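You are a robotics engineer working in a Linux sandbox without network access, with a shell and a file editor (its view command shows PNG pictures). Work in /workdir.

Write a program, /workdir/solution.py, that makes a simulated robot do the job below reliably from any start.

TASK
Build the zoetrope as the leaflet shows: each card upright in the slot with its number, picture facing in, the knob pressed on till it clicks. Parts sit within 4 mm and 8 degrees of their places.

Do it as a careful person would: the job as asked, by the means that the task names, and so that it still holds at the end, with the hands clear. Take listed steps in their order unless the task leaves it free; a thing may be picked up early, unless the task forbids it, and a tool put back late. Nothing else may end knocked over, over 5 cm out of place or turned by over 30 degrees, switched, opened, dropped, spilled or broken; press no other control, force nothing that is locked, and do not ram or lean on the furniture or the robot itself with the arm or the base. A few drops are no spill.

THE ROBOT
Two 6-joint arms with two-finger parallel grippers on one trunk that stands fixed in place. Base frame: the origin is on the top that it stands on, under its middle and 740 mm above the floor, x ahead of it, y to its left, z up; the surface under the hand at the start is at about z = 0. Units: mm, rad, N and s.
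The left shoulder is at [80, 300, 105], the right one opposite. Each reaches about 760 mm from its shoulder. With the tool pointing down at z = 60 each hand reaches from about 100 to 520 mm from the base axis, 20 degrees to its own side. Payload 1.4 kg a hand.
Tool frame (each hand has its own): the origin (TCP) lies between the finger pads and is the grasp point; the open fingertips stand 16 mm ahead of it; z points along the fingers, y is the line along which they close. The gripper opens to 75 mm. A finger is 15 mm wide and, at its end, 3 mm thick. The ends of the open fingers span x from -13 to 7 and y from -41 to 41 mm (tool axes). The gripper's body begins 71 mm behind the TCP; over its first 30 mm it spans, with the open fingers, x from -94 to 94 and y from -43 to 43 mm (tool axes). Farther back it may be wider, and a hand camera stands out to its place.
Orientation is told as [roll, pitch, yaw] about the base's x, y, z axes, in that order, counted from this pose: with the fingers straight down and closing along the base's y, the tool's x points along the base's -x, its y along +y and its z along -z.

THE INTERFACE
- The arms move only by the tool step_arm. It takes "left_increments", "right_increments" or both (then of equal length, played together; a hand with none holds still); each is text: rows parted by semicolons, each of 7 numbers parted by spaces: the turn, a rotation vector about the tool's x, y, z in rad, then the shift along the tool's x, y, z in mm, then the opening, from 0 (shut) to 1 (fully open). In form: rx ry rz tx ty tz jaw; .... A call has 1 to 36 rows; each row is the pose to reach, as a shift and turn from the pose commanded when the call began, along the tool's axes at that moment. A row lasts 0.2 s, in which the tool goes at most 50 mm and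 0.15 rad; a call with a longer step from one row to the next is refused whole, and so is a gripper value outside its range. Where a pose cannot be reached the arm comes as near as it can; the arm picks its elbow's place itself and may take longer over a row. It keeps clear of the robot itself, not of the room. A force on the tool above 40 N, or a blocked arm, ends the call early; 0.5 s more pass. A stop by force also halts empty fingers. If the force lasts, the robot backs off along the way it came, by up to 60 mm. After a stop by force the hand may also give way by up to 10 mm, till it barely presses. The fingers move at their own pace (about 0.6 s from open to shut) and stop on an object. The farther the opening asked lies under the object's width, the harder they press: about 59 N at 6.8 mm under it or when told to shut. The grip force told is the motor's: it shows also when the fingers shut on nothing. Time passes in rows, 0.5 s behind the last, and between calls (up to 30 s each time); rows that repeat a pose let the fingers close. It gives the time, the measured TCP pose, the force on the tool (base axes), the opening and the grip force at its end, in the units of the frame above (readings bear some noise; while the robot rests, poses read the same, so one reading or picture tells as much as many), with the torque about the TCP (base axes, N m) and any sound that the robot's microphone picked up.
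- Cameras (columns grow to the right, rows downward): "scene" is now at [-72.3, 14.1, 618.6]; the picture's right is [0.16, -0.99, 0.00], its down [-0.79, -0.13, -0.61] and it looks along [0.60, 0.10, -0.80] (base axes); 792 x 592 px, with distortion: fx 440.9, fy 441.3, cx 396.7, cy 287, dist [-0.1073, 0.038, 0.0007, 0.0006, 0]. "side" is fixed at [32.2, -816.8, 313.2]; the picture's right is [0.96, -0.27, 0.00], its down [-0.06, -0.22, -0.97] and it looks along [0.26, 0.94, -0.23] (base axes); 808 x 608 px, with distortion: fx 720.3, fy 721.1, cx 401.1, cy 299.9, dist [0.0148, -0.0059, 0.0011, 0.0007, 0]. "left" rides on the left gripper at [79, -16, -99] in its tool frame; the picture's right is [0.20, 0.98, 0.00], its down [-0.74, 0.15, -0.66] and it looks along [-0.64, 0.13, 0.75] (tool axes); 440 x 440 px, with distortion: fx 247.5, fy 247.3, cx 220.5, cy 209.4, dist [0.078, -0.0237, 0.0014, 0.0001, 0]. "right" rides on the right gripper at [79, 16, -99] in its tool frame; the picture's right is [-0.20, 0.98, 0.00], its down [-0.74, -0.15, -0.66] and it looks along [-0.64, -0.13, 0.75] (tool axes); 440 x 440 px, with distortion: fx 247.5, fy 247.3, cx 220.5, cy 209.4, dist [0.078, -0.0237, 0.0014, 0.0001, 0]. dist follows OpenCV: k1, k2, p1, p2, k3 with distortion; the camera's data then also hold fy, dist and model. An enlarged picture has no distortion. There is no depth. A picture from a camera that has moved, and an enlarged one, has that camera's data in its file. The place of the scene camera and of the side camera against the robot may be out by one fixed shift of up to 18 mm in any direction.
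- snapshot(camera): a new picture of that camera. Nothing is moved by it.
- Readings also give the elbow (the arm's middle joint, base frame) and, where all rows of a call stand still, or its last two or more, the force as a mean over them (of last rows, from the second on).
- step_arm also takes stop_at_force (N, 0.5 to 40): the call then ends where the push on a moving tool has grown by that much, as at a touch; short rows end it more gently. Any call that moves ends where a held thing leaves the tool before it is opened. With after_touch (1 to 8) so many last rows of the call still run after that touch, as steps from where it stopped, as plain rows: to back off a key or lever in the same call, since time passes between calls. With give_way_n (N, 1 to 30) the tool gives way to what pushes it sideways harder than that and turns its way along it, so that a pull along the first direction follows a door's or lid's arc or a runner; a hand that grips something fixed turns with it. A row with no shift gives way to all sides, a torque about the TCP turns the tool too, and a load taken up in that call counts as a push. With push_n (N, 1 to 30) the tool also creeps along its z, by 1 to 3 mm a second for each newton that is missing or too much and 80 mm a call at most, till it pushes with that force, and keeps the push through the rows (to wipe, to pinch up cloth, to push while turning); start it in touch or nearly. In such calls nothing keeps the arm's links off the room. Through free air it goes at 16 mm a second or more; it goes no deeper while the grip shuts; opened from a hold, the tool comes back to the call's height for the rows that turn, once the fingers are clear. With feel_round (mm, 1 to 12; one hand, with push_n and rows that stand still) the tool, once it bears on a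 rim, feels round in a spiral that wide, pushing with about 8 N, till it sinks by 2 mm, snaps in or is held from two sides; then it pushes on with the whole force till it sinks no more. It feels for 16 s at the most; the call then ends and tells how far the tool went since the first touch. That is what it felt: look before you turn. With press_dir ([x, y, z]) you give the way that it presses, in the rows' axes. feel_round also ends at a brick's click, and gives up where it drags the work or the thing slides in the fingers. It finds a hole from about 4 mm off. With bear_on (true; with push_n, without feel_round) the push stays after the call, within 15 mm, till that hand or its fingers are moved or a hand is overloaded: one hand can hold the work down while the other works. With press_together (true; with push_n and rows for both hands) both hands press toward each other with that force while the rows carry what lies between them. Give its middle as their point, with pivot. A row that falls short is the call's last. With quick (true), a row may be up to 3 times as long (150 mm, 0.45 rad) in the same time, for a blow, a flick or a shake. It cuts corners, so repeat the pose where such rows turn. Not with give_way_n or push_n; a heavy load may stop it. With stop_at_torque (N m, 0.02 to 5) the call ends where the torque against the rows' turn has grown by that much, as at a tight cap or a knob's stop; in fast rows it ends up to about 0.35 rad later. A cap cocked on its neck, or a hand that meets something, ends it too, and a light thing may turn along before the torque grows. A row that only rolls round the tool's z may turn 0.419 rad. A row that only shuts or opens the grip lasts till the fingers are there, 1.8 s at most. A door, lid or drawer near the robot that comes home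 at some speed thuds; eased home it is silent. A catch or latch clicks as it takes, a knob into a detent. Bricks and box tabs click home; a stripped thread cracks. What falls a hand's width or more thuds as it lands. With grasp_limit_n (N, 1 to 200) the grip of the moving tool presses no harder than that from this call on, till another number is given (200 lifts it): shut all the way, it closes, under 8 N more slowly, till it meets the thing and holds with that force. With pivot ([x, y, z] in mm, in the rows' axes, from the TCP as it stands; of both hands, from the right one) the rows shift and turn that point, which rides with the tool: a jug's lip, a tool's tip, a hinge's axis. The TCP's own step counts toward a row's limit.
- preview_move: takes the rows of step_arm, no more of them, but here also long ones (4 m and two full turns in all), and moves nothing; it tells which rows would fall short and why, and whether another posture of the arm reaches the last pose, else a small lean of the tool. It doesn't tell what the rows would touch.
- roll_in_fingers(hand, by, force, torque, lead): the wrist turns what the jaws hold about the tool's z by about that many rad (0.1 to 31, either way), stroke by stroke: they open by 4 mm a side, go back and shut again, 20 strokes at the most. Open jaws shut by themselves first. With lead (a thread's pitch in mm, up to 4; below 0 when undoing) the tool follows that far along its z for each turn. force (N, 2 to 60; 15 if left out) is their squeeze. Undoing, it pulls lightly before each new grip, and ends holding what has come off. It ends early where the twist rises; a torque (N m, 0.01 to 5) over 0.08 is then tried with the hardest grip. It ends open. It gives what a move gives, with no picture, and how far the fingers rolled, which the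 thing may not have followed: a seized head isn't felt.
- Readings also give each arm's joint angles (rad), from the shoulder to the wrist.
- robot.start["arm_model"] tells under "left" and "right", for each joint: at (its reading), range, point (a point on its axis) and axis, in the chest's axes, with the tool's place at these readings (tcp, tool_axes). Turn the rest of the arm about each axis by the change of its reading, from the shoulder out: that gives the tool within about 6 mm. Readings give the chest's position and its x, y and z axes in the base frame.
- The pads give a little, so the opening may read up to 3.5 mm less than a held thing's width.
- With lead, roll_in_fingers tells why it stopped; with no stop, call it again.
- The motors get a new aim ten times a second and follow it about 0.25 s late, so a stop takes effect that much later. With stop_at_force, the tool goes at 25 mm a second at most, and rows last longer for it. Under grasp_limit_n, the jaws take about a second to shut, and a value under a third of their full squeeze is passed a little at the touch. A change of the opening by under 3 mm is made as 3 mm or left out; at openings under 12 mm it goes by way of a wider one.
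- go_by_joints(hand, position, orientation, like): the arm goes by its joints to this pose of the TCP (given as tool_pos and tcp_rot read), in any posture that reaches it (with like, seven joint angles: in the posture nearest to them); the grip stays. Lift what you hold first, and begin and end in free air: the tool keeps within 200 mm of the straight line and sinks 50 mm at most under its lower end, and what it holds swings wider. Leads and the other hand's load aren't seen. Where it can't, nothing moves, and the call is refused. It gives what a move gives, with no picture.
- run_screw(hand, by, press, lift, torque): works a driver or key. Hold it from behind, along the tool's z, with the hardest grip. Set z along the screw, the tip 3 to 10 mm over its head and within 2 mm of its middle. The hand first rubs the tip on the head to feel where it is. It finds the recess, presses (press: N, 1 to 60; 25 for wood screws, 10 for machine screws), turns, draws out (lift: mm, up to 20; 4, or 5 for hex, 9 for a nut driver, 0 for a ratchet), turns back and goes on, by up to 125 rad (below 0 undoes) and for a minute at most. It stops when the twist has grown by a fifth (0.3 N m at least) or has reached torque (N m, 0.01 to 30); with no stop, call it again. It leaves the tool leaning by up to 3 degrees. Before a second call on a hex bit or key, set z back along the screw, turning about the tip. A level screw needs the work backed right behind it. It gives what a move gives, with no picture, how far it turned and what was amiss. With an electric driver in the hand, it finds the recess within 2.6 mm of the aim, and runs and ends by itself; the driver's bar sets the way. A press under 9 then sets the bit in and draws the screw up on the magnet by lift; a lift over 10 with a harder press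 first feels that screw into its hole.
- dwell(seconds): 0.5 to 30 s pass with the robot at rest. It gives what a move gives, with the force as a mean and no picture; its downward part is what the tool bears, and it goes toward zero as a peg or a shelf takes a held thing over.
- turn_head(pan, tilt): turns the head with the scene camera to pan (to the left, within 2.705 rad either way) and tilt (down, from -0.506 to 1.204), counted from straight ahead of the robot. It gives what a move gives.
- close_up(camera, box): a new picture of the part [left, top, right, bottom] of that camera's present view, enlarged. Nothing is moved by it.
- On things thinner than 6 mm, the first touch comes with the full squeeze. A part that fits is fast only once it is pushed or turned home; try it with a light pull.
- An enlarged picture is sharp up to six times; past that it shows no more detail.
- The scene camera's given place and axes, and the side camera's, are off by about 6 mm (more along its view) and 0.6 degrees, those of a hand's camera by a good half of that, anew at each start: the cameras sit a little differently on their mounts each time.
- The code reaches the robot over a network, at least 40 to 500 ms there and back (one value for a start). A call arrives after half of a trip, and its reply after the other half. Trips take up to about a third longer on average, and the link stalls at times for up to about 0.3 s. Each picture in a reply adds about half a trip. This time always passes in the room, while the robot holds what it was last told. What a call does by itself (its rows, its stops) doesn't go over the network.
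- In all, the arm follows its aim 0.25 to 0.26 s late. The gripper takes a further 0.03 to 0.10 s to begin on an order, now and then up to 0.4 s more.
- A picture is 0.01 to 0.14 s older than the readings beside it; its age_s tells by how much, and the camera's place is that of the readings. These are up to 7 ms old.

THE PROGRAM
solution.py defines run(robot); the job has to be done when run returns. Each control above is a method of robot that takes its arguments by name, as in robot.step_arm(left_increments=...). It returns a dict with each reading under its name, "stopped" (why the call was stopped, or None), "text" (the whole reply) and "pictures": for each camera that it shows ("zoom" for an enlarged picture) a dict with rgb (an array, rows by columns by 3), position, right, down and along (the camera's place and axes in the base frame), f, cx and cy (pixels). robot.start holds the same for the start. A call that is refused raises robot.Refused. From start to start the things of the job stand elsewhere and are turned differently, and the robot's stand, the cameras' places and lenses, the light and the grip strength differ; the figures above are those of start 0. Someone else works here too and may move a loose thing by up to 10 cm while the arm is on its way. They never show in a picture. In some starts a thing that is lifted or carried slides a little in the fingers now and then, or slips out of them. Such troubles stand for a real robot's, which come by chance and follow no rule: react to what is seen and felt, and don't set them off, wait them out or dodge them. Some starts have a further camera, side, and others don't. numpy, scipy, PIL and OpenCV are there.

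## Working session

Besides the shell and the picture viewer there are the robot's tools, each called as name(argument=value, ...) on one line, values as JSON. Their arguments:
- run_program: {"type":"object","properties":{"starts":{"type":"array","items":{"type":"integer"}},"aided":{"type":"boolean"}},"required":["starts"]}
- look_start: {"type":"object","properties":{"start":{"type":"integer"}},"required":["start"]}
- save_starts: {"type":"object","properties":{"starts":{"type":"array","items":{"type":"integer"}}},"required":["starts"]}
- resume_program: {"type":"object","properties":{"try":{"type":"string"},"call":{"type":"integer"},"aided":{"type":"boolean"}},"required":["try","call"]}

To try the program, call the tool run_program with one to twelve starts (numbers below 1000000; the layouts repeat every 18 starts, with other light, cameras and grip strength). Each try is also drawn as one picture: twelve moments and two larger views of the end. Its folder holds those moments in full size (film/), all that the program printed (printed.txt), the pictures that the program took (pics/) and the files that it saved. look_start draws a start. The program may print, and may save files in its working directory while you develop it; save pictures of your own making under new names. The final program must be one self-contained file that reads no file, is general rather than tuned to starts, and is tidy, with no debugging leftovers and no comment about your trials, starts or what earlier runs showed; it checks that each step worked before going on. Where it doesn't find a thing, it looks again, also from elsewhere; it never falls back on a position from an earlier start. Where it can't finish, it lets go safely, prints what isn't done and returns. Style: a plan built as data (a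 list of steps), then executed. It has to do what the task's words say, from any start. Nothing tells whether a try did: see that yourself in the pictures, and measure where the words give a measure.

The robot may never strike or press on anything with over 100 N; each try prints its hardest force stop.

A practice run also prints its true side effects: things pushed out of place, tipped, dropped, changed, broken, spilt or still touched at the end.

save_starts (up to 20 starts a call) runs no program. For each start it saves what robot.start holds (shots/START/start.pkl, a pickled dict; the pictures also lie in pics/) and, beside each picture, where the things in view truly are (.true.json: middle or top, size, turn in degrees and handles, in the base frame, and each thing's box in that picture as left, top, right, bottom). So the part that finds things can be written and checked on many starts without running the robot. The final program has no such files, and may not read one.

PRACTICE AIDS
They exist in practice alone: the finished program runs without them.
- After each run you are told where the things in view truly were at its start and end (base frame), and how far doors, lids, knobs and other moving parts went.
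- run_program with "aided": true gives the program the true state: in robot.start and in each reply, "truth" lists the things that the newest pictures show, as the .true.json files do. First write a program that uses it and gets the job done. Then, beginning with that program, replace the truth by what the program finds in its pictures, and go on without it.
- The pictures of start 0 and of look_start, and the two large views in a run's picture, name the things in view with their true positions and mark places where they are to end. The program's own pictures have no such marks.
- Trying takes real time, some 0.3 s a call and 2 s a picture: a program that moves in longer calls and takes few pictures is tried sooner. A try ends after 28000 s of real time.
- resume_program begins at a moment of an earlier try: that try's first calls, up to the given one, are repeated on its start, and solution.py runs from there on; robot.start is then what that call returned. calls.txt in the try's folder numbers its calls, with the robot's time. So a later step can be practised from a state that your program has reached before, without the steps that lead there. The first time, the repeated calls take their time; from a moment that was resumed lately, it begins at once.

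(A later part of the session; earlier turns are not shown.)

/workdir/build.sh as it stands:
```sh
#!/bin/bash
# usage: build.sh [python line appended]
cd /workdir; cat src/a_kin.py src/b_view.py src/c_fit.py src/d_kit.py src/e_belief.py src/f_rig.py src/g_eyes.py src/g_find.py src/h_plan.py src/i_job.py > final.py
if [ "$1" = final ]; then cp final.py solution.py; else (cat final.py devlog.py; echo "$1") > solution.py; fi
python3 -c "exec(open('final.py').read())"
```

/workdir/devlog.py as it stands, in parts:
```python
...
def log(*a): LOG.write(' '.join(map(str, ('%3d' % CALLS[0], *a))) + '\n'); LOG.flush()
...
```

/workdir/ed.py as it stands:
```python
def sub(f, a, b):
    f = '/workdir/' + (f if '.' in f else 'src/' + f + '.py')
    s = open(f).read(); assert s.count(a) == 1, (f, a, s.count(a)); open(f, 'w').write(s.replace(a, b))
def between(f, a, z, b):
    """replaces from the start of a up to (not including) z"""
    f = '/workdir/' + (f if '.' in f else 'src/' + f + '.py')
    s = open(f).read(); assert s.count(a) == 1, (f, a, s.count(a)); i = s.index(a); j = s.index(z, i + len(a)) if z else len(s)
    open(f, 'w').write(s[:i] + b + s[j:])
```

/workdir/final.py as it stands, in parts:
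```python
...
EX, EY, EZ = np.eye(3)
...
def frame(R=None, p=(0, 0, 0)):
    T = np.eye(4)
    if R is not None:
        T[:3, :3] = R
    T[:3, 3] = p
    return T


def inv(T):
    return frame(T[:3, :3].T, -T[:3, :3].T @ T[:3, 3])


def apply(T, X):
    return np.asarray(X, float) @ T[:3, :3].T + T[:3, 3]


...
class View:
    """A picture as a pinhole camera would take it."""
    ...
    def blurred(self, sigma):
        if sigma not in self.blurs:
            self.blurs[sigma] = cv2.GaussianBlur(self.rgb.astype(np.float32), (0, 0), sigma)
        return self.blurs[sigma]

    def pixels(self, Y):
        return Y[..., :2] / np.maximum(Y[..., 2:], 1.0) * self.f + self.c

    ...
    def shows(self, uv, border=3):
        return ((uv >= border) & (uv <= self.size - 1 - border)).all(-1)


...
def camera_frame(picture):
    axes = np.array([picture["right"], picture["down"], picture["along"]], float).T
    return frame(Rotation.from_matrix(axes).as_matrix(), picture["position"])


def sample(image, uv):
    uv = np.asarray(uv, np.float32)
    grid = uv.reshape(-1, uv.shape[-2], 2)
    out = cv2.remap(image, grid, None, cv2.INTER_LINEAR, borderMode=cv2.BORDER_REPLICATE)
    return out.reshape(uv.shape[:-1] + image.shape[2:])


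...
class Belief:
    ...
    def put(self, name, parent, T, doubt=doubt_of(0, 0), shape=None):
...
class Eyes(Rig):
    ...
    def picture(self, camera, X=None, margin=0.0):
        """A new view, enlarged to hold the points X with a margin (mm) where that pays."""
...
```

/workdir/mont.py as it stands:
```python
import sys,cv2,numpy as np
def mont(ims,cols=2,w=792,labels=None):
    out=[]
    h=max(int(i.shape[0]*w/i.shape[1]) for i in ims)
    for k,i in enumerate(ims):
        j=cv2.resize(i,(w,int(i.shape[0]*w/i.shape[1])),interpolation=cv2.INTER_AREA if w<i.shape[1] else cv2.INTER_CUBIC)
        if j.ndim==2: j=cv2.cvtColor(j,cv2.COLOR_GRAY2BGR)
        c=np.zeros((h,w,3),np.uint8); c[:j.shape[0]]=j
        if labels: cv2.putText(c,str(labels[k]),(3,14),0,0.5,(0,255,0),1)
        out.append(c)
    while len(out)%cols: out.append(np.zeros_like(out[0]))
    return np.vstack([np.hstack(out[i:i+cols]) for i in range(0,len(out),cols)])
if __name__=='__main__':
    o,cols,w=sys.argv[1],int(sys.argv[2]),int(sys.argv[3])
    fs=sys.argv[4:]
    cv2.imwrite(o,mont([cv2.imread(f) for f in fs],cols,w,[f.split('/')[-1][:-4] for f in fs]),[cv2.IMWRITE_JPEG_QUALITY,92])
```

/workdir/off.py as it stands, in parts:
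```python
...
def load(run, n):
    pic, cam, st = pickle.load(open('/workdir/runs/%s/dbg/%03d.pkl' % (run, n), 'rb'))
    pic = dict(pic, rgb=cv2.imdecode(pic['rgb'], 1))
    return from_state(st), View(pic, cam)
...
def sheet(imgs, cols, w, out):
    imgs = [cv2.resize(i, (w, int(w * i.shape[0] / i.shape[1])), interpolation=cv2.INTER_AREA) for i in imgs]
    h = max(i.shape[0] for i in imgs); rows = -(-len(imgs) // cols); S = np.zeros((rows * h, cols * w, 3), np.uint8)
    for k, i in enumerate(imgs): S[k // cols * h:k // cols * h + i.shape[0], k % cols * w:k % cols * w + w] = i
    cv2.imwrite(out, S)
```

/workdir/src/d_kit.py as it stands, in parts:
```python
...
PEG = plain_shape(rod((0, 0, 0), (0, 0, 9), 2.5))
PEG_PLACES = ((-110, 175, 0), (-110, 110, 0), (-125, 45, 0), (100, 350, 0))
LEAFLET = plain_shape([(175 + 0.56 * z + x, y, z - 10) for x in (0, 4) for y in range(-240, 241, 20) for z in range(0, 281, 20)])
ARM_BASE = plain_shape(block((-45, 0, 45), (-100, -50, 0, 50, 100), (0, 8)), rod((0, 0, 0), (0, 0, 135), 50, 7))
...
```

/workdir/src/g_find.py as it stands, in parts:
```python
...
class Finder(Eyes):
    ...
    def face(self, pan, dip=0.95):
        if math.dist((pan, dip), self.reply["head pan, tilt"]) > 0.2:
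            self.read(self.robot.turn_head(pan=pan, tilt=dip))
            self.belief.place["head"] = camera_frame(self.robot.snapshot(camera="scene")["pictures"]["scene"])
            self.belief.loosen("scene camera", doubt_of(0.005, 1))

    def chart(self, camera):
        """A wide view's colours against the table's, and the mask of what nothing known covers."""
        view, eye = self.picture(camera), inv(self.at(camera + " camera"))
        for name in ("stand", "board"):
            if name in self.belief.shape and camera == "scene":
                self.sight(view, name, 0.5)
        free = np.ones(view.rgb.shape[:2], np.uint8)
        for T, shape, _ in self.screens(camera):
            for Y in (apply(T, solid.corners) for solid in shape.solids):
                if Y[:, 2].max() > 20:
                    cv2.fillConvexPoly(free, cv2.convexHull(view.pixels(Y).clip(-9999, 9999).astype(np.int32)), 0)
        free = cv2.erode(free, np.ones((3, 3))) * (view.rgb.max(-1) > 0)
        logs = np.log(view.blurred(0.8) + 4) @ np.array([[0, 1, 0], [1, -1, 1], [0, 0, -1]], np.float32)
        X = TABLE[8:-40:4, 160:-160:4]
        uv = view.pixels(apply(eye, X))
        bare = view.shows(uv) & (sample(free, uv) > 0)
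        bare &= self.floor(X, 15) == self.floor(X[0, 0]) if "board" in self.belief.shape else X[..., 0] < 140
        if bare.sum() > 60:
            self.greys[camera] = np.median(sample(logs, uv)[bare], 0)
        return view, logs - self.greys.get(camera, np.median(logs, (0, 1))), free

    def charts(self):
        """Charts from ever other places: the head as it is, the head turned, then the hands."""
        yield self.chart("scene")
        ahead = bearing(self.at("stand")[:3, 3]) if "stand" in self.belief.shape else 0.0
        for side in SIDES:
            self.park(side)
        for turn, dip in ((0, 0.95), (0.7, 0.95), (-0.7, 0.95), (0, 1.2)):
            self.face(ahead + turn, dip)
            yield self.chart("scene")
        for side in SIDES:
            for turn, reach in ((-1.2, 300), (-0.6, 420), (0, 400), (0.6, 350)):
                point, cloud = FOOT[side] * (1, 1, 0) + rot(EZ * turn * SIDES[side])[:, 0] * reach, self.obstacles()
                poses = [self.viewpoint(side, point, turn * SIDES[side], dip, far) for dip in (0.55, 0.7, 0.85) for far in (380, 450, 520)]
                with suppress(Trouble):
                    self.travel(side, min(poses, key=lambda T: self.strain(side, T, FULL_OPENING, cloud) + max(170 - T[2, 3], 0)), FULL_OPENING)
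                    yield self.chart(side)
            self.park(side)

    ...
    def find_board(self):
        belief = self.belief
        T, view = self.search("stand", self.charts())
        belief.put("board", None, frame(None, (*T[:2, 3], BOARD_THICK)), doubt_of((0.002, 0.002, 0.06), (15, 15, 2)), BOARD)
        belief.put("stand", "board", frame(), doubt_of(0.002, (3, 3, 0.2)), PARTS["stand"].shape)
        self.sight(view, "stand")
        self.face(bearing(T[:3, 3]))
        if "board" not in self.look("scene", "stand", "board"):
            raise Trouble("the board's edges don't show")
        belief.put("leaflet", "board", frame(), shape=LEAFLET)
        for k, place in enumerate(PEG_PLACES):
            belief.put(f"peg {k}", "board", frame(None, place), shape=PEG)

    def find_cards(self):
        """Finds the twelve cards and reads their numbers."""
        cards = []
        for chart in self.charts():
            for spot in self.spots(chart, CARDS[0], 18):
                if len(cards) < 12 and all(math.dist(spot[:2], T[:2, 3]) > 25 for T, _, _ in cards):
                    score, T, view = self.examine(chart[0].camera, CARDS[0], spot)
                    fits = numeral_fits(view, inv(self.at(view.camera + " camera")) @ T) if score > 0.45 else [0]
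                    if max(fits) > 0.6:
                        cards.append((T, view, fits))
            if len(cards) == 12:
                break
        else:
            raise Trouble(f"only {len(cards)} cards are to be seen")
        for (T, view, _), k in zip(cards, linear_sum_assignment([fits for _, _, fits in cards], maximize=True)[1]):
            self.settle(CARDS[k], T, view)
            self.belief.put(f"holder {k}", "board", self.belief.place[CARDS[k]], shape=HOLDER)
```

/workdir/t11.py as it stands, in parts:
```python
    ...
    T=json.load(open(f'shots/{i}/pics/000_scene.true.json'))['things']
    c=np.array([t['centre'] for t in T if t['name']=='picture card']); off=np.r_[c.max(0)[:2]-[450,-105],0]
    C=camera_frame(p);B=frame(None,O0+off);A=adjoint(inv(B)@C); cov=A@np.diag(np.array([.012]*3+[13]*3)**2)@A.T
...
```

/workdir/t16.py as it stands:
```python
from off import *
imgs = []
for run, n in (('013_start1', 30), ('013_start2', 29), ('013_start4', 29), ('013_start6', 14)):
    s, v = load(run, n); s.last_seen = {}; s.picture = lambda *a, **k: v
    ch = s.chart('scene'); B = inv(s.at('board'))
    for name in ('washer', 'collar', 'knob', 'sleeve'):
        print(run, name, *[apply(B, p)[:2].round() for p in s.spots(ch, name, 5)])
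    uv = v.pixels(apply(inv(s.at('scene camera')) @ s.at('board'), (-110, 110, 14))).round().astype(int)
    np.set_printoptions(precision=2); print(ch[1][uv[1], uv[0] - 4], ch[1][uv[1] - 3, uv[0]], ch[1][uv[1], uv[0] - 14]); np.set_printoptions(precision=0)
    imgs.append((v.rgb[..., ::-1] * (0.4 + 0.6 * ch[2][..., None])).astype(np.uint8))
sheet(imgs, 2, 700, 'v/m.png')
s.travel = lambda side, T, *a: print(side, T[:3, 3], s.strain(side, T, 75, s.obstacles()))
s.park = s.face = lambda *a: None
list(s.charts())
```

View /workdir/v/m.png

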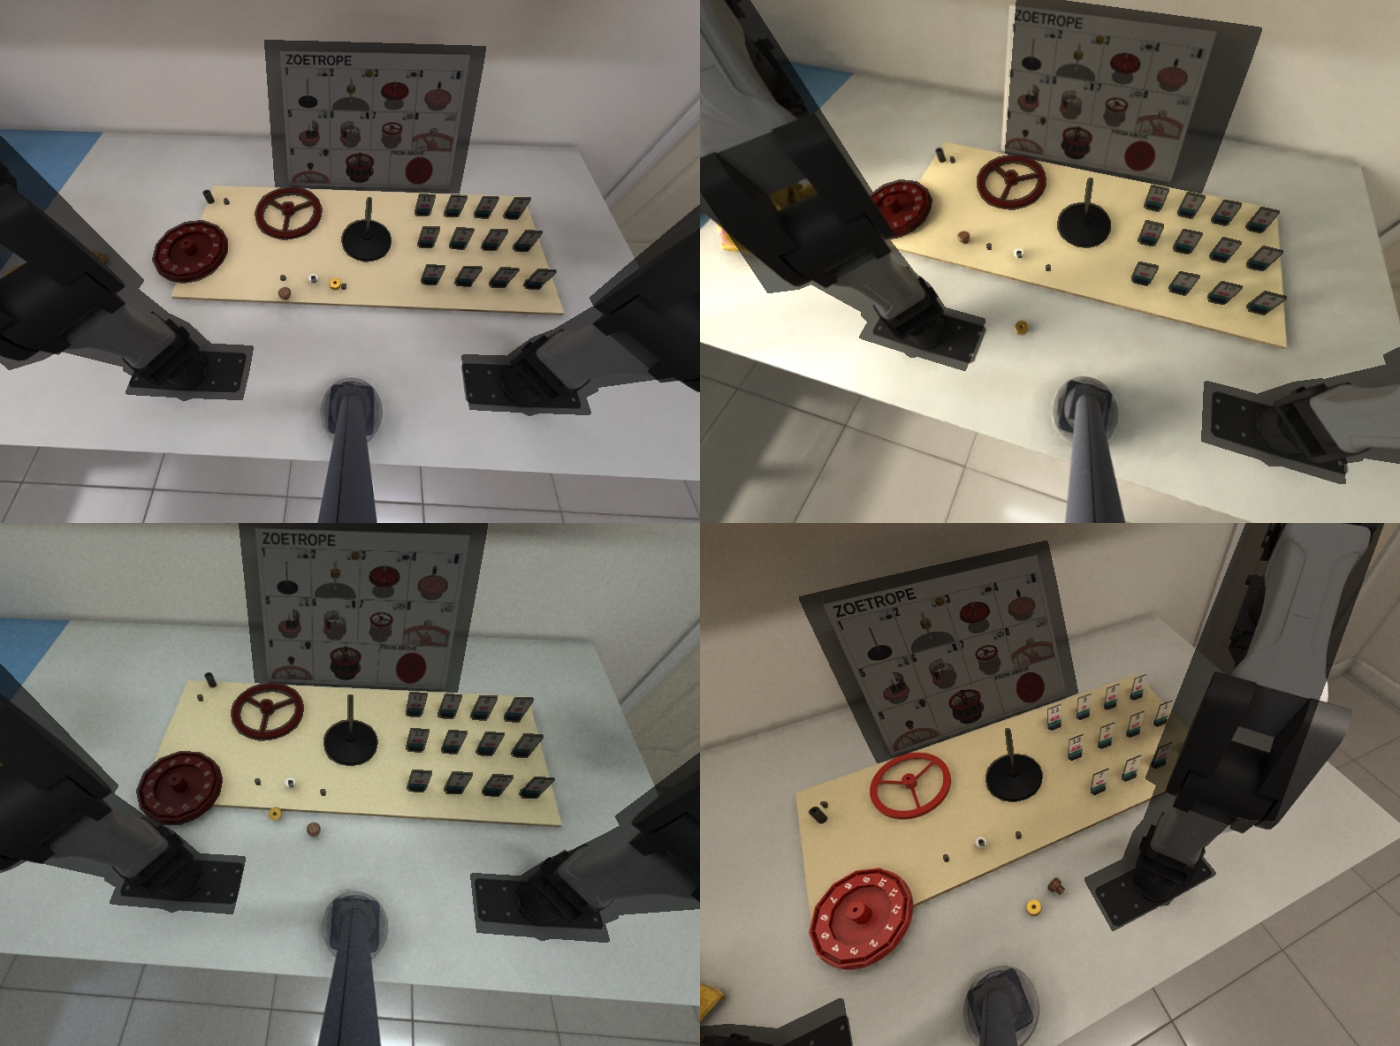

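```bash
cd /workdir && cat > t17.py <<'EOF'
from off import *
imgs = []
for k in range(18):
    st = pickle.load(open(f'shots/{k}/start.pkl', 'rb')); p = st['pictures']['scene']; v = View(p, 'scene'); C = camera_frame(p)
    th = json.load(open(f'shots/{k}/pics/000_scene.true.json'))['things']; c = np.max([t['centre'] for t in th if t['name'] == 'picture card'], 0)
    B = np.array([c[0] - 90, c[1] + 135, 10])
    y, z = np.meshgrid(np.arange(400, -400, -2.), np.arange(330, -20, -2.))
    X = np.stack([175 + .56 * z, y, z - 10], -1) + B
    im = sample(v.rgb, v.pixels(apply(inv(C), X)))[..., ::-1].copy()
    for yy in (-240, 0, 240, 300): im[:, (400 - yy) // 2] = (0, 255, 0)
    cv2.putText(im, str(k), (3, 20), 0, .7, (0, 0, 255), 2); imgs.append(im)
sheet(imgs, 4, 400, 'v/m.png')
EOF
python3 t17.py
```

```text
(no output)
```

View /workdir/v/m.png

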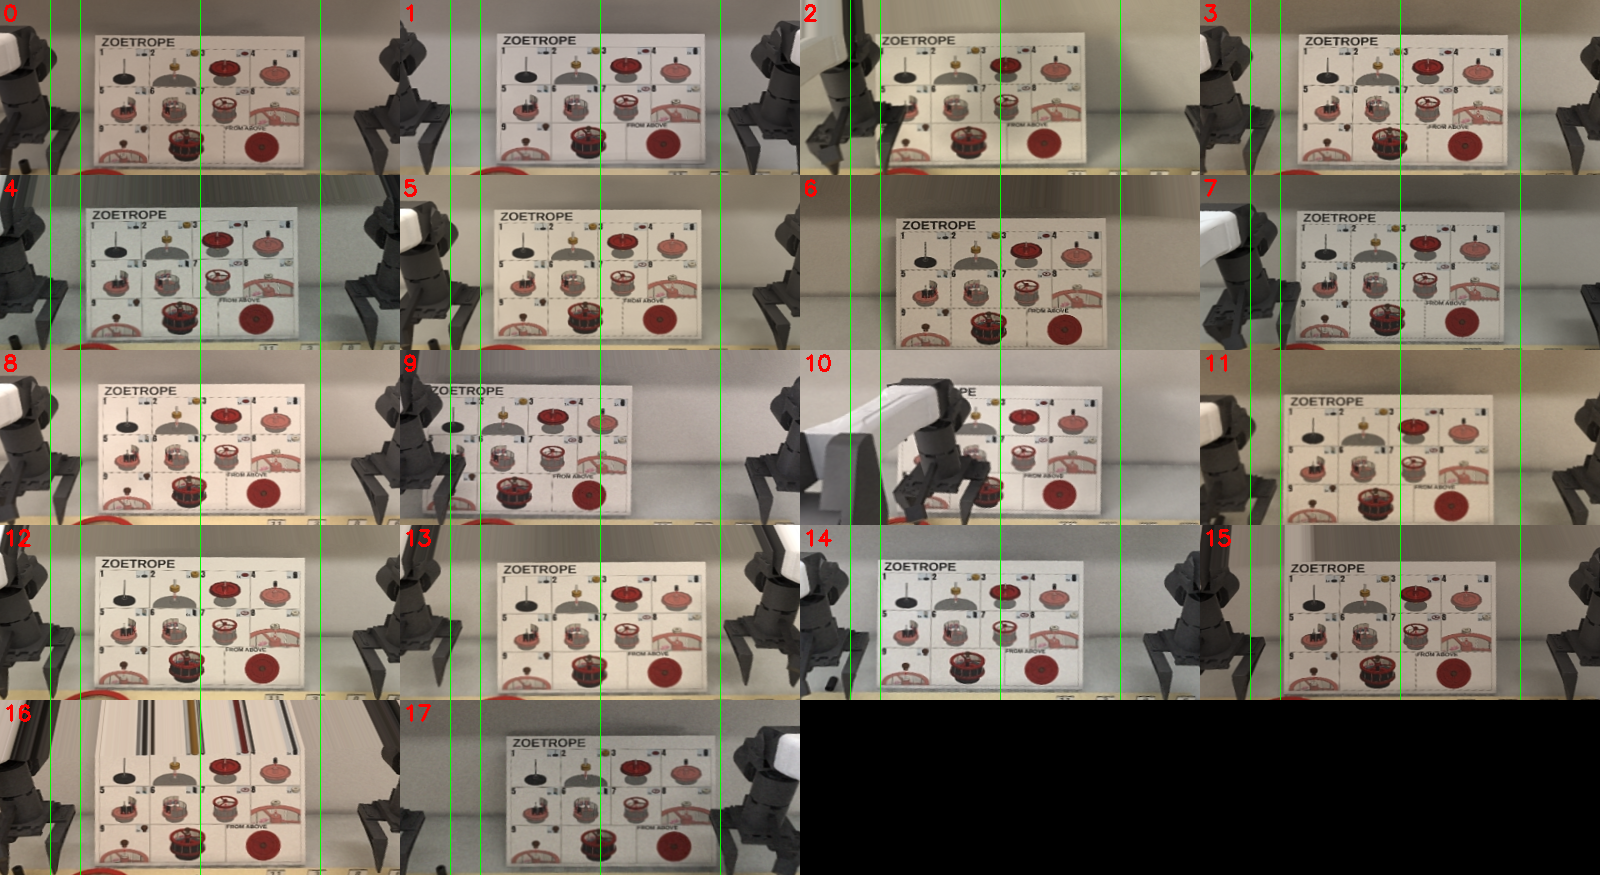

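```bash
cd /workdir && python3 - <<'EOF'
from ed import *
sub('d_kit', 'for y in range(-240, 241, 20)', 'for y in range(-230, 231, 20)')
sub('g_find', '''        belief.put("leaflet", "board", frame(), shape=LEAFLET)
''', '''        self.find_leaflet()
''')
sub('g_find', '''    def find_cards(self):''', '''    def find_leaflet(self):
        """Finds the leaflet behind the board by its print, so that the arms keep clear of it."""
        view = self.picture("scene")
        y, z = np.meshgrid(np.arange(-450, 451, 2.0), np.arange(20, 220, 2.0))
        uv = view.pixels(apply(self.belief.between("scene camera", "board")[0], np.stack([175 + 0.56 * z, y, z - 10], -1)))
        print_ = (np.abs(np.diff(sample(view.blurred(0.8), uv)[..., 1], axis=0)) * view.shows(uv)[1:]).mean(0)
        middle = y[0, np.convolve(print_, np.ones(200), "same").argmax()]
        self.belief.put("leaflet", "board", frame(None, EY * middle), shape=LEAFLET)

    def find_cards(self):''')
sub('g_find', 'print_ = ', 'texture = ')
sub('g_find', 'print_,', 'texture,')
sub('g_find', '''for solid in shape.solids):
                if Y[:, 2].max() > 20:''', '''for solid in shape.solids):
                if Y[:, 2].max() > 20 and shape is not PEG:''')
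sub('g_find', '((-1.2, 300), (-0.6, 420), (0, 400), (0.6, 350))', '((-1.1, 420), (-0.5, 420), (0.1, 400), (0.7, 380))')
EOF
./build.sh "LAST=6"; python3 t16.py | grep "washer\|left"
```

```text
013_start1 washer [-107.  111.] [-192. -355.] [-195. -265.] [-190.  383.] [-180. -382.]
013_start2 washer [-108.  113.] [-183.  305.] [320. 287.] [-195.  278.] [197. 253.]
013_start4 washer [-181.   56.] [-108.  111.] [-196. -306.] [ 325. -795.] [-202. -391.]
013_start6 washer [-108.  110.] [ -83. -153.] [ -83. -228.] [-193.  -98.] [ 122. -230.]
left [131. 186. 160.] 2.8213681398911246
left [183. 247. 160.] 2.7721603082461885
left [252. 331. 156.] 1.8047777086216348
left [186. 422. 156.] 2.1430350931516235
```

run_program(starts=[4,6,10,11], aided=true)

```text
start 4: the program ran to its end; ended at 201 s after 117 calls; force stops 2, the hardest at 49 N; side effects: none; picture: runs/014_start4/film.png
truly, at the start (base frame, mm): bearing collar middle [189.0, 160.0, 11.0], turned 60.0 degrees; slotted disc middle [232.0, 353.0, 27.0], turned 60.0 degrees; spacer sleeve middle [507.0, 365.0, 26.0], turned 132.0 degrees; picture card middle [260.0, -105.0, 41.0], turned -90.0 degrees; picture card middle [260.0, -177.0, 41.0], turned -90.0 degrees; picture card middle [260.0, -249.0, 41.0], turned -90.0 degrees; picture card middle [260.0, -321.0, 41.0], turned -90.0 degrees; picture card middle [355.0, -105.0, 41.0], turned -90.0 degrees; picture card middle [355.0, -177.0, 41.0], turned -90.0 degrees; picture card middle [355.0, -249.0, 41.0], turned -90.0 degrees; picture card middle [355.0, -321.0, 41.0], turned -90.0 degrees; picture card middle [450.0, -105.0, 41.0], turned -90.0 degrees; picture card middle [450.0, -177.0, 41.0], turned -90.0 degrees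; picture card middle [450.0, -249.0, 41.0], turned -90.0 degrees; picture card middle [450.0, -321.0, 41.0], turned -90.0 degrees; top ring middle [435.0, 220.0, 22.0], turned -90.0 degrees
truly, at the end (base frame, mm): bearing collar middle [193.0, 149.0, 11.0], turned 72.0 degrees; slotted disc middle [235.0, 354.0, 27.0], turned 60.0 degrees; spacer sleeve middle [511.0, 365.0, 26.0], turned 132.0 degrees; picture card middle [262.0, -104.0, 41.0], turned -90.0 degrees; picture card middle [262.0, -176.0, 41.0], turned -90.0 degrees; picture card middle [261.0, -248.0, 41.0], turned -90.0 degrees; picture card middle [261.0, -320.0, 41.0], turned -90.0 degrees; picture card middle [357.0, -105.0, 41.0], turned -90.0 degrees; picture card middle [357.0, -177.0, 41.0], turned -90.0 degrees; picture card middle [356.0, -249.0, 41.0], turned -90.0 degrees; picture card middle [356.0, -321.0, 41.0], turned -90.0 degrees; picture card middle [452.0, -105.0, 41.0], turned -90.0 degrees; picture card middle [452.0, -177.0, 41.0], turned -90.0 degrees; picture card middle [451.0, -249.0, 41.0], turned -90.0 degrees; picture card middle [451.0, -321.0, 41.0], turned -90.0 degrees; top ring middle [438.0, 220.0, 22.0], turned -90.0 degrees
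put the collar on the spindle: the left arm stopped: stopped in row 5 (left hand): the force on the tool passe
put the collar on the spindle: the left arm stopped: stopped in row 1 (left hand): the force on the tool passe
put the collar on the spindle: the collar is not where it was
put the collar on the spindle: the collar was missed
put the collar on the spindle: the right arm stopped: stopped in row 4 (right hand): the held thing left the t
Not done: put the collar on the spindle; put the disc on the spindle; put the sleeve on the spindle; stand car

start 6: the program ran to its end; ended at 360 s after 259 calls; force stops 0; side effects: none; picture: runs/014_start6/film.png
truly, at the start (base frame, mm): bearing collar middle [110.0, -97.0, 6.0], turned -166.0 degrees; slotted disc middle [217.0, 152.0, 27.0], turned 130.0 degrees; spacer sleeve middle [432.0, 189.0, 26.0], turned 111.0 degrees; picture card middle [260.0, -305.0, 41.0], turned -90.0 degrees; picture card middle [260.0, -377.0, 41.0], turned -90.0 degrees; picture card middle [260.0, -449.0, 41.0], turned -90.0 degrees; picture card middle [260.0, -521.0, 41.0], turned -90.0 degrees; picture card middle [355.0, -305.0, 41.0], turned -90.0 degrees; picture card middle [355.0, -377.0, 41.0], turned -90.0 degrees; picture card middle [355.0, -449.0, 41.0], turned -90.0 degrees; picture card middle [355.0, -521.0, 41.0], turned -90.0 degrees; picture card middle [450.0, -305.0, 41.0], turned -90.0 degrees; picture card middle [450.0, -377.0, 41.0], turned -90.0 degrees; picture card middle [450.0, -449.0, 41.0], turned -90.0 degrees; picture card middle [450.0, -521.0, 41.0], turned -90.0 degrees; top ring middle [435.0, 20.0, 22.0], turned -90.0 degrees
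truly, at the end (base frame, mm): bearing collar middle [110.0, -97.0, 6.0], turned -166.0 degrees; slotted disc middle [217.0, 152.0, 27.0], turned 130.0 degrees; spacer sleeve middle [432.0, 189.0, 26.0], turned 111.0 degrees; picture card middle [260.0, -305.0, 41.0], turned -90.0 degrees; picture card middle [260.0, -377.0, 41.0], turned -90.0 degrees; picture card middle [260.0, -449.0, 41.0], turned -90.0 degrees; picture card middle [260.0, -521.0, 41.0], turned -90.0 degrees; picture card middle [355.0, -305.0, 41.0], turned -90.0 degrees; picture card middle [355.0, -377.0, 41.0], turned -90.0 degrees; picture card middle [355.0, -449.0, 41.0], turned -90.0 degrees; picture card middle [355.0, -521.0, 41.0], turned -90.0 degrees; picture card middle [450.0, -305.0, 41.0], turned -90.0 degrees; picture card middle [450.0, -377.0, 41.0], turned -90.0 degrees; picture card middle [450.0, -449.0, 41.0], turned -90.0 degrees; picture card middle [450.0, -521.0, 41.0], turned -90.0 degrees; top ring middle [435.0, 20.0, 22.0], turned -90.0 degrees
find and read the cards: only 9 cards are to be seen
find and read the cards: only 9 cards are to be seen
find and read the cards: only 9 cards are to be seen
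find and read the cards: only 9 cards are to be seen
find and read the cards: only 9 cards are to be seen
Not done: find and read the cards; find the other parts; put the collar on the spindle; put the disc on the sp

start 10: the program ran to its end; ended at 322 s after 266 calls; force stops 0; side effects: none; picture: runs/014_start10/film.png
truly, at the start (base frame, mm): bearing collar middle [139.0, 412.0, 6.0], turned 115.0 degrees; slotted disc middle [216.0, 593.0, 27.0], turned -53.0 degrees; spacer sleeve middle [493.0, 554.0, 26.0], turned -36.0 degrees; picture card middle [260.0, 95.0, 41.0], turned -90.0 degrees; picture card middle [260.0, 23.0, 41.0], turned -90.0 degrees; picture card middle [260.0, -49.0, 41.0], turned -90.0 degrees; picture card middle [260.0, -121.0, 41.0], turned -90.0 degrees; picture card middle [355.0, 95.0, 41.0], turned -90.0 degrees; picture card middle [355.0, 23.0, 41.0], turned -90.0 degrees; picture card middle [355.0, -49.0, 41.0], turned -90.0 degrees; picture card middle [355.0, -121.0, 41.0], turned -90.0 degrees; picture card middle [450.0, 95.0, 41.0], turned -90.0 degrees; picture card middle [450.0, 23.0, 41.0], turned -90.0 degrees; picture card middle [450.0, -49.0, 41.0], turned -90.0 degrees; picture card middle [450.0, -121.0, 41.0], turned -90.0 degrees; top ring middle [435.0, 420.0, 22.0], turned -90.0 degrees
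truly, at the end (base frame, mm): bearing collar middle [139.0, 412.0, 6.0], turned 115.0 degrees; slotted disc middle [216.0, 593.0, 27.0], turned -53.0 degrees; spacer sleeve middle [493.0, 554.0, 26.0], turned -36.0 degrees; picture card middle [260.0, 95.0, 41.0], turned -90.0 degrees; picture card middle [260.0, 23.0, 41.0], turned -90.0 degrees; picture card middle [260.0, -49.0, 41.0], turned -90.0 degrees; picture card middle [260.0, -121.0, 41.0], turned -90.0 degrees; picture card middle [355.0, 95.0, 41.0], turned -90.0 degrees; picture card middle [355.0, 23.0, 41.0], turned -90.0 degrees; picture card middle [355.0, -49.0, 41.0], turned -90.0 degrees; picture card middle [355.0, -121.0, 41.0], turned -90.0 degrees; picture card middle [450.0, 95.0, 41.0], turned -90.0 degrees; picture card middle [450.0, 23.0, 41.0], turned -90.0 degrees; picture card middle [450.0, -49.0, 41.0], turned -90.0 degrees; picture card middle [450.0, -121.0, 41.0], turned -90.0 degrees; top ring middle [435.0, 420.0, 22.0], turned -90.0 degrees
find the other parts: the collar is nowhere to be seen
find the other parts: the collar is nowhere to be seen
find the other parts: the collar is nowhere to be seen
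find the other parts: the collar is nowhere to be seen
find the other parts: the collar is nowhere to be seen
Not done: find the other parts; put the collar on the spindle; put the disc on the spindle; put the sleeve on

start 11: the program ran to its end; ended at 69 s after 53 calls; force stops 0; side effects: zoetrope collar is still touched; picture: runs/014_start11/film.png
truly, at the start (base frame, mm): bearing collar middle [216.0, 221.0, 16.0], turned 16.0 degrees; slotted disc middle [261.0, 432.0, 27.0], turned -144.0 degrees; spacer sleeve middle [550.0, 387.0, 9.0], turned 96.0 degrees; picture card middle [260.0, -105.0, 41.0], turned -90.0 degrees; picture card middle [260.0, -177.0, 41.0], turned -90.0 degrees; picture card middle [260.0, -249.0, 41.0], turned -90.0 degrees; picture card middle [260.0, -321.0, 41.0], turned -90.0 degrees; picture card middle [355.0, -105.0, 41.0], turned -90.0 degrees; picture card middle [355.0, -177.0, 41.0], turned -90.0 degrees; picture card middle [355.0, -249.0, 41.0], turned -90.0 degrees; picture card middle [355.0, -321.0, 41.0], turned -90.0 degrees; picture card middle [450.0, -105.0, 41.0], turned -90.0 degrees; picture card middle [450.0, -177.0, 41.0], turned -90.0 degrees; picture card middle [450.0, -249.0, 41.0], turned -90.0 degrees; picture card middle [450.0, -321.0, 41.0], turned -90.0 degrees; top ring middle [435.0, 220.0, 22.0], turned -90.0 degrees
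truly, at the end (base frame, mm): bearing collar middle [125.0, -566.0, 249.0], turned -136.0 degrees; slotted disc middle [261.0, 432.0, 27.0], turned -144.0 degrees; spacer sleeve middle [550.0, 387.0, 9.0], turned 96.0 degrees; picture card middle [260.0, -105.0, 41.0], turned -90.0 degrees; picture card middle [260.0, -177.0, 41.0], turned -90.0 degrees; picture card middle [260.0, -249.0, 41.0], turned -90.0 degrees; picture card middle [260.0, -321.0, 41.0], turned -90.0 degrees; picture card middle [355.0, -105.0, 41.0], turned -90.0 degrees; picture card middle [355.0, -177.0, 41.0], turned -90.0 degrees; picture card middle [355.0, -249.0, 41.0], turned -90.0 degrees; picture card middle [355.0, -321.0, 41.0], turned -90.0 degrees; picture card middle [450.0, -105.0, 41.0], turned -90.0 degrees; picture card middle [450.0, -177.0, 41.0], turned -90.0 degrees; picture card middle [450.0, -249.0, 41.0], turned -90.0 degrees; picture card middle [450.0, -321.0, 41.0], turned -90.0 degrees; top ring middle [435.0, 220.0, 22.0], turned -90.0 degrees
put the collar on the spindle: the right arm has no clear way
put the collar on the spindle: the right arm has no clear way
put the collar on the spindle: the right arm has no clear way
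put the collar on the spindle: the right arm has no clear way
put the collar on the spindle: the right arm has no clear way
Not done: put the collar on the spindle; put the disc on the spindle; put the sleeve on the spindle; stand car
```

```bash
cd /workdir; cat > lg.sh <<'EOF'
#!/bin/bash
# short log of runs
for d in "$@"; do echo "== $d"; grep -v "  see\| drive \| grip \|FOUND card\| rel \| in hand\|TEXT stops so far[^|]*$" $d/log.txt | cut -c1-${W:-170}; done
EOF
chmod +x lg.sh; ./lg.sh runs/014*
```

```text
== runs/014_start10
  8 SAVED 0 real 11 sim 12 cpu 1
 12 SAVED 1 real 16 sim 12 cpu 1
 25 SAVED 2 real 44 sim 12 cpu 7
 35 FOUND disc [228.4 595.   22.7] tilt 0 yaw -54 slotted disc [12.4  2.  -4.3] 0 -53.0
 39 FOUND ring [443.2 415.3  21.6] tilt 0 yaw -91 top ring [ 8.2 -4.7 -0.4] 0 -90.0
 79 PRINT find the other parts: the collar is nowhere to be seen
127 PRINT find the other parts: the collar is nowhere to be seen
173 PRINT find the other parts: the collar is nowhere to be seen
220 PRINT find the other parts: the collar is nowhere to be seen
266 PRINT find the other parts: the collar is nowhere to be seen
266 SAVED 3 real 386 sim 322 cpu 54
266 PRINT Not done: find the other parts; put the collar on the spindle; put the disc on the spindle; put the sleeve on the spindle; stand card 1 in slot 1; stand card 2 
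266 END
== runs/014_start11
  8 SAVED 0 real 11 sim 11 cpu 1
 14 SAVED 1 real 17 sim 13 cpu 1
 27 SAVED 2 real 42 sim 13 cpu 8
 29 FOUND disc [248.9 423.4  24.3] tilt 8 yaw -144 slotted disc [-12.1  -8.6  -2.7] 8 -144.0
 31 FOUND ring [424.5 209.9  21.6] tilt 0 yaw -90 top ring [-10.5 -10.1  -0.4] 0 -90.0
 33 FOUND collar [202.5 206.9  21.1] tilt 1 yaw 0 bearing collar [-13.5 -14.1   5.1] 0 16.0
 34 FOUND sleeve [549.1 384.   -1.8] tilt 86 yaw 3 spacer sleeve [ -0.9  -3.  -10.8] 90 96.0
 35 FOUND knob [173.2  59.3  12.1] tilt 0 yaw 0
 36 FOUND washer [242.2 128.8  16.4] tilt 0 yaw -0
 36 SAVED 3 real 54 sim 13 cpu 10
 36 PICK collar right cost 6.8 lean 40 at [202.6 206.9  15.1] q [ 1.3  0.6  1.6  0.3 -0.   0. ] to [352.1  19.4  35.5] [ 0.8  0.2  2.   0.2 -0.  -0. ]
 45 PRINT put the collar on the spindle: the right arm has no clear way
 46 PRINT put the collar on the spindle: the right arm has no clear way
 47 PRINT put the collar on the spindle: the right arm has no clear way
 48 PRINT put the collar on the spindle: the right arm has no clear way
 49 PRINT put the collar on the spindle: the right arm has no clear way
 50 SAVED 4 real 86 sim 50 cpu 13
 50 PRINT Not done: put the collar on the spindle; put the disc on the spindle; put the sleeve on the spindle; stand card 1 in slot 1; stand card 2 in slot 2; stand card 
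 53 END
== runs/014_start4
  8 SAVED 0 real 10 sim 12 cpu 1
 12 SAVED 1 real 14 sim 12 cpu 1
 25 SAVED 2 real 42 sim 12 cpu 8
 27 FOUND disc [232.5 353.9  26.9] tilt 0 yaw 61 slotted disc [ 0.5  0.9 -0.1] 0 60.0
 29 FOUND ring [438.  220.9  22.1] tilt 0 yaw -90 top ring [3.  0.9 0.1] 0 -90.0
 31 FOUND collar [190.  159.4  13.7] tilt 29 yaw -119 bearing collar [ 1.  -0.6  2.7] 28 60.0
 32 FOUND sleeve [510.1 365.9  26.6] tilt 0 yaw 0 spacer sleeve [3.1 0.9 0.6] 0 132.0
 33 FOUND knob [162.7  82.5  12.5] tilt 0 yaw 0
 35 FOUND washer [256.7 140.2  16. ] tilt 0 yaw 0
 35 SAVED 3 real 54 sim 12 cpu 11
 35 PICK collar left cost 7.9 lean 30 at [192.6 160.8   8.4] q [-1.1 -0.5  2.6  0.7  0.1 -0.9] to [365.5  30.3  36. ] [-0.7  0.2  1.9  0.5 -0.  -0.1]
 45 STOPPED stopped in row 5 (left hand): the force on the tool passed its limit at 41 N (the readings are from after the stop); the commanded pose is now the measured on
 45 TEXT stops so far: 1, the hardest at 41 N | stopped in row 5 (left hand): the force on the tool passed its limit at 41 N (the readings are from after the stop); the c
 45 PRINT put the collar on the spindle: the left arm stopped: stopped in row 5 (left hand): the force on the tool passed its limit at 41 N (the readings are from after t
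 47 PICK collar left cost 8.7 lean 15 at [191.9 161.8   4.9] q [-1.2 -0.5  2.7  0.7  0.2 -0.9] to [363.   30.1  35.6] [-0.8  0.3  1.8  0.7 -0.  -0.1]
 60 STOPPED stopped in row 1 (left hand): the force on the tool passed its limit at 49 N (the readings are from after the stop); the commanded pose is now the measured on
 60 TEXT stops so far: 2, the hardest at 49 N | stopped in row 1 (left hand): the force on the tool passed its limit at 49 N (the readings are from after the stop); the c
 60 PRINT put the collar on the spindle: the left arm stopped: stopped in row 1 (left hand): the force on the tool passed its limit at 49 N (the readings are from after t
 63 PICK collar right cost 8.9 lean 35 at [192.2 161.9   5.4] q [1.3 0.6 1.5 0.8 0.2 1.6] to [363.2  30.   35.7] [ 0.8  0.3  1.8  0.4 -0.  -0. ]
 66 PRINT put the collar on the spindle: the collar is not where it was
 73 FOUND collar [187.8 163.   14. ] tilt 1 yaw 0 bearing collar [-1.2  3.   3. ] 28 60.0
 73 PICK collar right cost 7.4 lean 35 at [187.9 163.    8. ] q [ 1.4  0.5  1.6  0.5 -0.3 -0.5] to [363.2  30.   35.7] [0.8 0.3 1.8 0.4 0.1 0.2]
 88 PRINT put the collar on the spindle: the collar was missed
 96 FOUND collar [186.1 159.3  13. ] tilt 1 yaw -0 bearing collar [-2.9 -0.7  2. ] 28 60.0
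 96 PICK collar right cost 7.8 lean 30 at [186.2 159.3   7. ] q [ 1.4  0.6  1.5  0.6 -0.4 -0.8] to [361.2  34.2  35.6] [0.8 0.4 1.7 0.5 0.2 0.2]
112 STOPPED stopped in row 4 (right hand): the held thing left the tool; the commanded pose is now the measured one
112 TEXT stops so far: 2, the hardest at 49 N | stopped in row 4 (right hand): the held thing left the tool; the commanded pose is now the measured one ['stopped', 'text'
112 PRINT put the collar on the spindle: the right arm stopped: stopped in row 4 (right hand): the held thing left the tool; the commanded pose is now the measured one
114 SAVED 4 real 231 sim 185 cpu 20
114 PRINT Not done: put the collar on the spindle; put the disc on the spindle; put the sleeve on the spindle; stand card 1 in slot 1; stand card 2 in slot 2; stand card 
117 END
== runs/014_start6
  8 SAVED 0 real 11 sim 12 cpu 1
 14 SAVED 1 real 18 sim 15 cpu 1
 63 PRINT find and read the cards: only 9 cards are to be seen
112 PRINT find and read the cards: only 9 cards are to be seen
161 PRINT find and read the cards: only 9 cards are to be seen
210 PRINT find and read the cards: only 9 cards are to be seen
259 PRINT find and read the cards: only 9 cards are to be seen
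259 SAVED 2 real 381 sim 360 cpu 59
259 PRINT Not done: find and read the cards; find the other parts; put the collar on the spindle; put the disc on the spindle; put the sleeve on the spindle; stand card 1
259 END
```

```bash
cd /workdir && sed -n '/SAVED 3/,/ 66 PRINT/p' runs/014_start4/log.txt | cut -c1-165 | grep -v TEXT; python3 mont.py v/m.png 5 320 $(ls runs/014_start4/dbg/*.jpg | awk -F'[/.]' '$4>=36 && $4<=66')
```

```text
 35 SAVED 3 real 54 sim 12 cpu 11
 35 PICK collar left cost 7.9 lean 30 at [192.6 160.8   8.4] q [-1.1 -0.5  2.6  0.7  0.1 -0.9] to [365.5  30.3  36. ] [-0.7  0.2  1.9  0.5 -0.  -0.1]
 36  drive right by [ 62.5 370.3 -51.3] short [ 0.6 -0.3  0.2] dq [-4.5  2.4 -2.3  1.3  2.7  8.6] F [1.2, 0.8, 1.5] w 75.0 4.7s
 37  drive left by [  69.7 -398.  -195.3] short [ 1.6 -0.   1.1] dq [ 4.   3.  -4.5  0.2  4.3 -1.1] F [0.4, 2.5, -1.1] w 38.9 5.9s
 38   see left collar score 0.79/0.78 n 177 sur 24.8 step [-4.6 -2.2 -5.3] [-11.6  -0.3  -7.4] 0.03s
 38   see+ left collar score 0.83/0.83 n 177 sur 13.7 step [-4.6 -2.3 -5.4] [-10.4  -0.1 -10.7] 0.02s
 39  drive left by [ -0.9   6.  -40.9] short [ 0.4 -1.2 -1.1] dq [ -3.8  -5.3  10.1 -15.1   2.1  -0.4] F [-4.7, 2.5, 12.6] w 39.0 2.2s
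 40   see left collar score 0.85/0.83 n 161 sur 4.1 step [-1.1 -3.9 -3.8] [-1.3  0.7 -0.4] 0.02s
 41  drive left by [-0.6 -4.1 -4.1] short [ 0.5 -4.5 -2.7] dq [  0.4  11.7  12.4 -36.6 -13.2  -1.8] F [-6.7, 7.8, 27.8] w 38.8 1.2s
 42   see left collar score 0.87/0.86 n 160 sur 16.5 step [-0.9 -0.5 -1.9] [ 0.3  0.7 -1.9] 0.04s
 42   see+ left collar score 0.87/0.86 n 161 sur 0.4 step [-0.9 -0.5 -2. ] [-0.5  0.5 -0.1] 0.02s
 43  drive left by [ 0.3 -4.6 -3.9] short [ 0.3 -5.  -2.4] dq [ -3.5   5.1  14.9 -35.4 -13.9 -15.2] F [-13.5, 10.5, 31.4] w 38.9 1.3s
 44   see left collar score 0.86/0.84 n 159 sur 10.0 step [-0.6  0.4 -2. ] [ 0.2  0.4 -0.7] 0.02s
 45 STOPPED stopped in row 5 (left hand): the force on the tool passed its limit at 41 N (the readings are from after the stop); the commanded pose is now the measur
 45 PRINT put the collar on the spindle: the left arm stopped: stopped in row 5 (left hand): the force on the tool passed its limit at 41 N (the readings are from af
 46  drive left by [-0.1  0.3 35. ] short [ 0.7 -0.7  2.4] dq [-2.6  3.9 -9.5  3.6  4.5  4.6] F [-0.9, -0.2, -1.7] w 38.9 1.2s
 47 PICK collar left cost 8.7 lean 15 at [191.9 161.8   4.9] q [-1.2 -0.5  2.7  0.7  0.2 -0.9] to [363.   30.1  35.6] [-0.8  0.3  1.8  0.7 -0.  -0.1]
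 48  drive left by [-2.  -4.9  0.4] short [ 1.   0.9 -0.6] dq [ 4.4 -2.2  4.4 -3.2  1.9 -6.9] F [0.0, 1.6, -1.3] w 38.9 1.8s
 49   see left collar score 0.81/0.80 n 179 sur 4.3 step [1.9 1.8 2.6] [-0.3 -1.8 -0.2] 0.05s
 50  drive left by [  2.1   1.8 -35.5] short [ 0.7 -1.3 -0.3] dq [  7.   -4.8   4.3 -12.2  -5.6   1.1] F [-4.8, 2.5, 10.9] w 38.9 1.3s
 51   see left collar score 0.84/0.84 n 170 sur 2.1 step [ 1.3 -1.5 -1.9] [ 0.1 -0.8 -0.1] 0.03s
 52  drive left by [ 1.6 -2.2 -1.5] short [ 1.7 -2.4 -1.2] dq [  7.4   4.4   5.4 -23.4  -3.1  -1.3] F [-6.8, 0.2, 17.7] w 38.9 1.1s
 53   see left collar score 0.85/0.85 n 170 sur 2.5 step [ 0.3 -0.7 -1.2] [-0.2 -0.7  0.1] 0.01s
 54  drive left by [ 1.7 -2.6 -1.8] short [ 1.7 -2.9 -1.7] dq [  2.3  13.    4.1 -25.6   1.1  -2.2] F [-7.0, 3.4, 20.7] w 38.9 1.0s
 55   see left collar score 0.86/0.85 n 169 sur 0.8 step [ 0.2 -0.5 -0.8] [-0.1 -0.4  0. ] 0.05s
 56  drive left by [ 1.6 -2.9 -2. ] short [ 1.4 -3.1 -1.7] dq [  0.2   8.2   7.1 -27.7   1.1  -4.1] F [-12.0, 2.7, 28.2] w 39.0 0.8s
 57   see left collar score 0.85/0.85 n 169 sur 2.0 step [ 0.4 -0.3 -0.8] [ 0.  -0.3 -0. ] 0.01s
 58  drive left by [ 1.6 -3.  -2. ] short [ 1.9 -3.1 -1.8] dq [  8.2   3.9   8.7 -30.4  -5.3  -8.2] F [-13.6, 3.7, 30.3] w 38.9 0.9s
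 59   see left collar score 0.86/0.85 n 169 sur 1.9 step [-0.  -0.2 -0.8] [-0.  -0.3  0.2] 0.03s
 60 STOPPED stopped in row 1 (left hand): the force on the tool passed its limit at 49 N (the readings are from after the stop); the commanded pose is now the measur
 60 PRINT put the collar on the spindle: the left arm stopped: stopped in row 1 (left hand): the force on the tool passed its limit at 49 N (the readings are from af
 61  grip left 24.3 -> 24.0 0.1
 62  drive left by [-0.1  0.4 34.9] short [-0.4  0.3  1.5] dq [-0.6 -8.4 -2.5  6.2 -0.3  4.1] F [0.9, 0.0, -2.7] w 24.0 1.4s
 63 PICK collar right cost 8.9 lean 35 at [192.2 161.9   5.4] q [1.3 0.6 1.5 0.8 0.2 1.6] to [363.2  30.   35.7] [ 0.8  0.3  1.8  0.4 -0.  -0. ]
 64  drive left by [144.6  68.7 117.9] short [ 1.1 -1.2  0.2] dq [-4.7  2.6 -2.5 -3.7  1.2  4.4] F [2.8, 0.2, 1.5] w 75.0 2.3s
 65  drive right by [   9.   345.5 -146.3] short [-8.8 -1.3 -2.6] dq [14.4 -5.  15.3 -1.6  7.3 -5.1] F [-1.9, -7.3, -0.4] w 39.0 3.4s
 66   see right collar score 0.31/0.27 n 161 sur 8.3 step [-19.7  17.   -5. ] [-1.6  6.5  0.5] 0.04s
 66   see+ right collar score 0.33/0.29 n 162 sur 8.8 step [-21.5  18.1  -6.8] [-5.1  8.5 -0.6] 0.02s
 66 PRINT put the collar on the spindle: the collar is not where it was
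```

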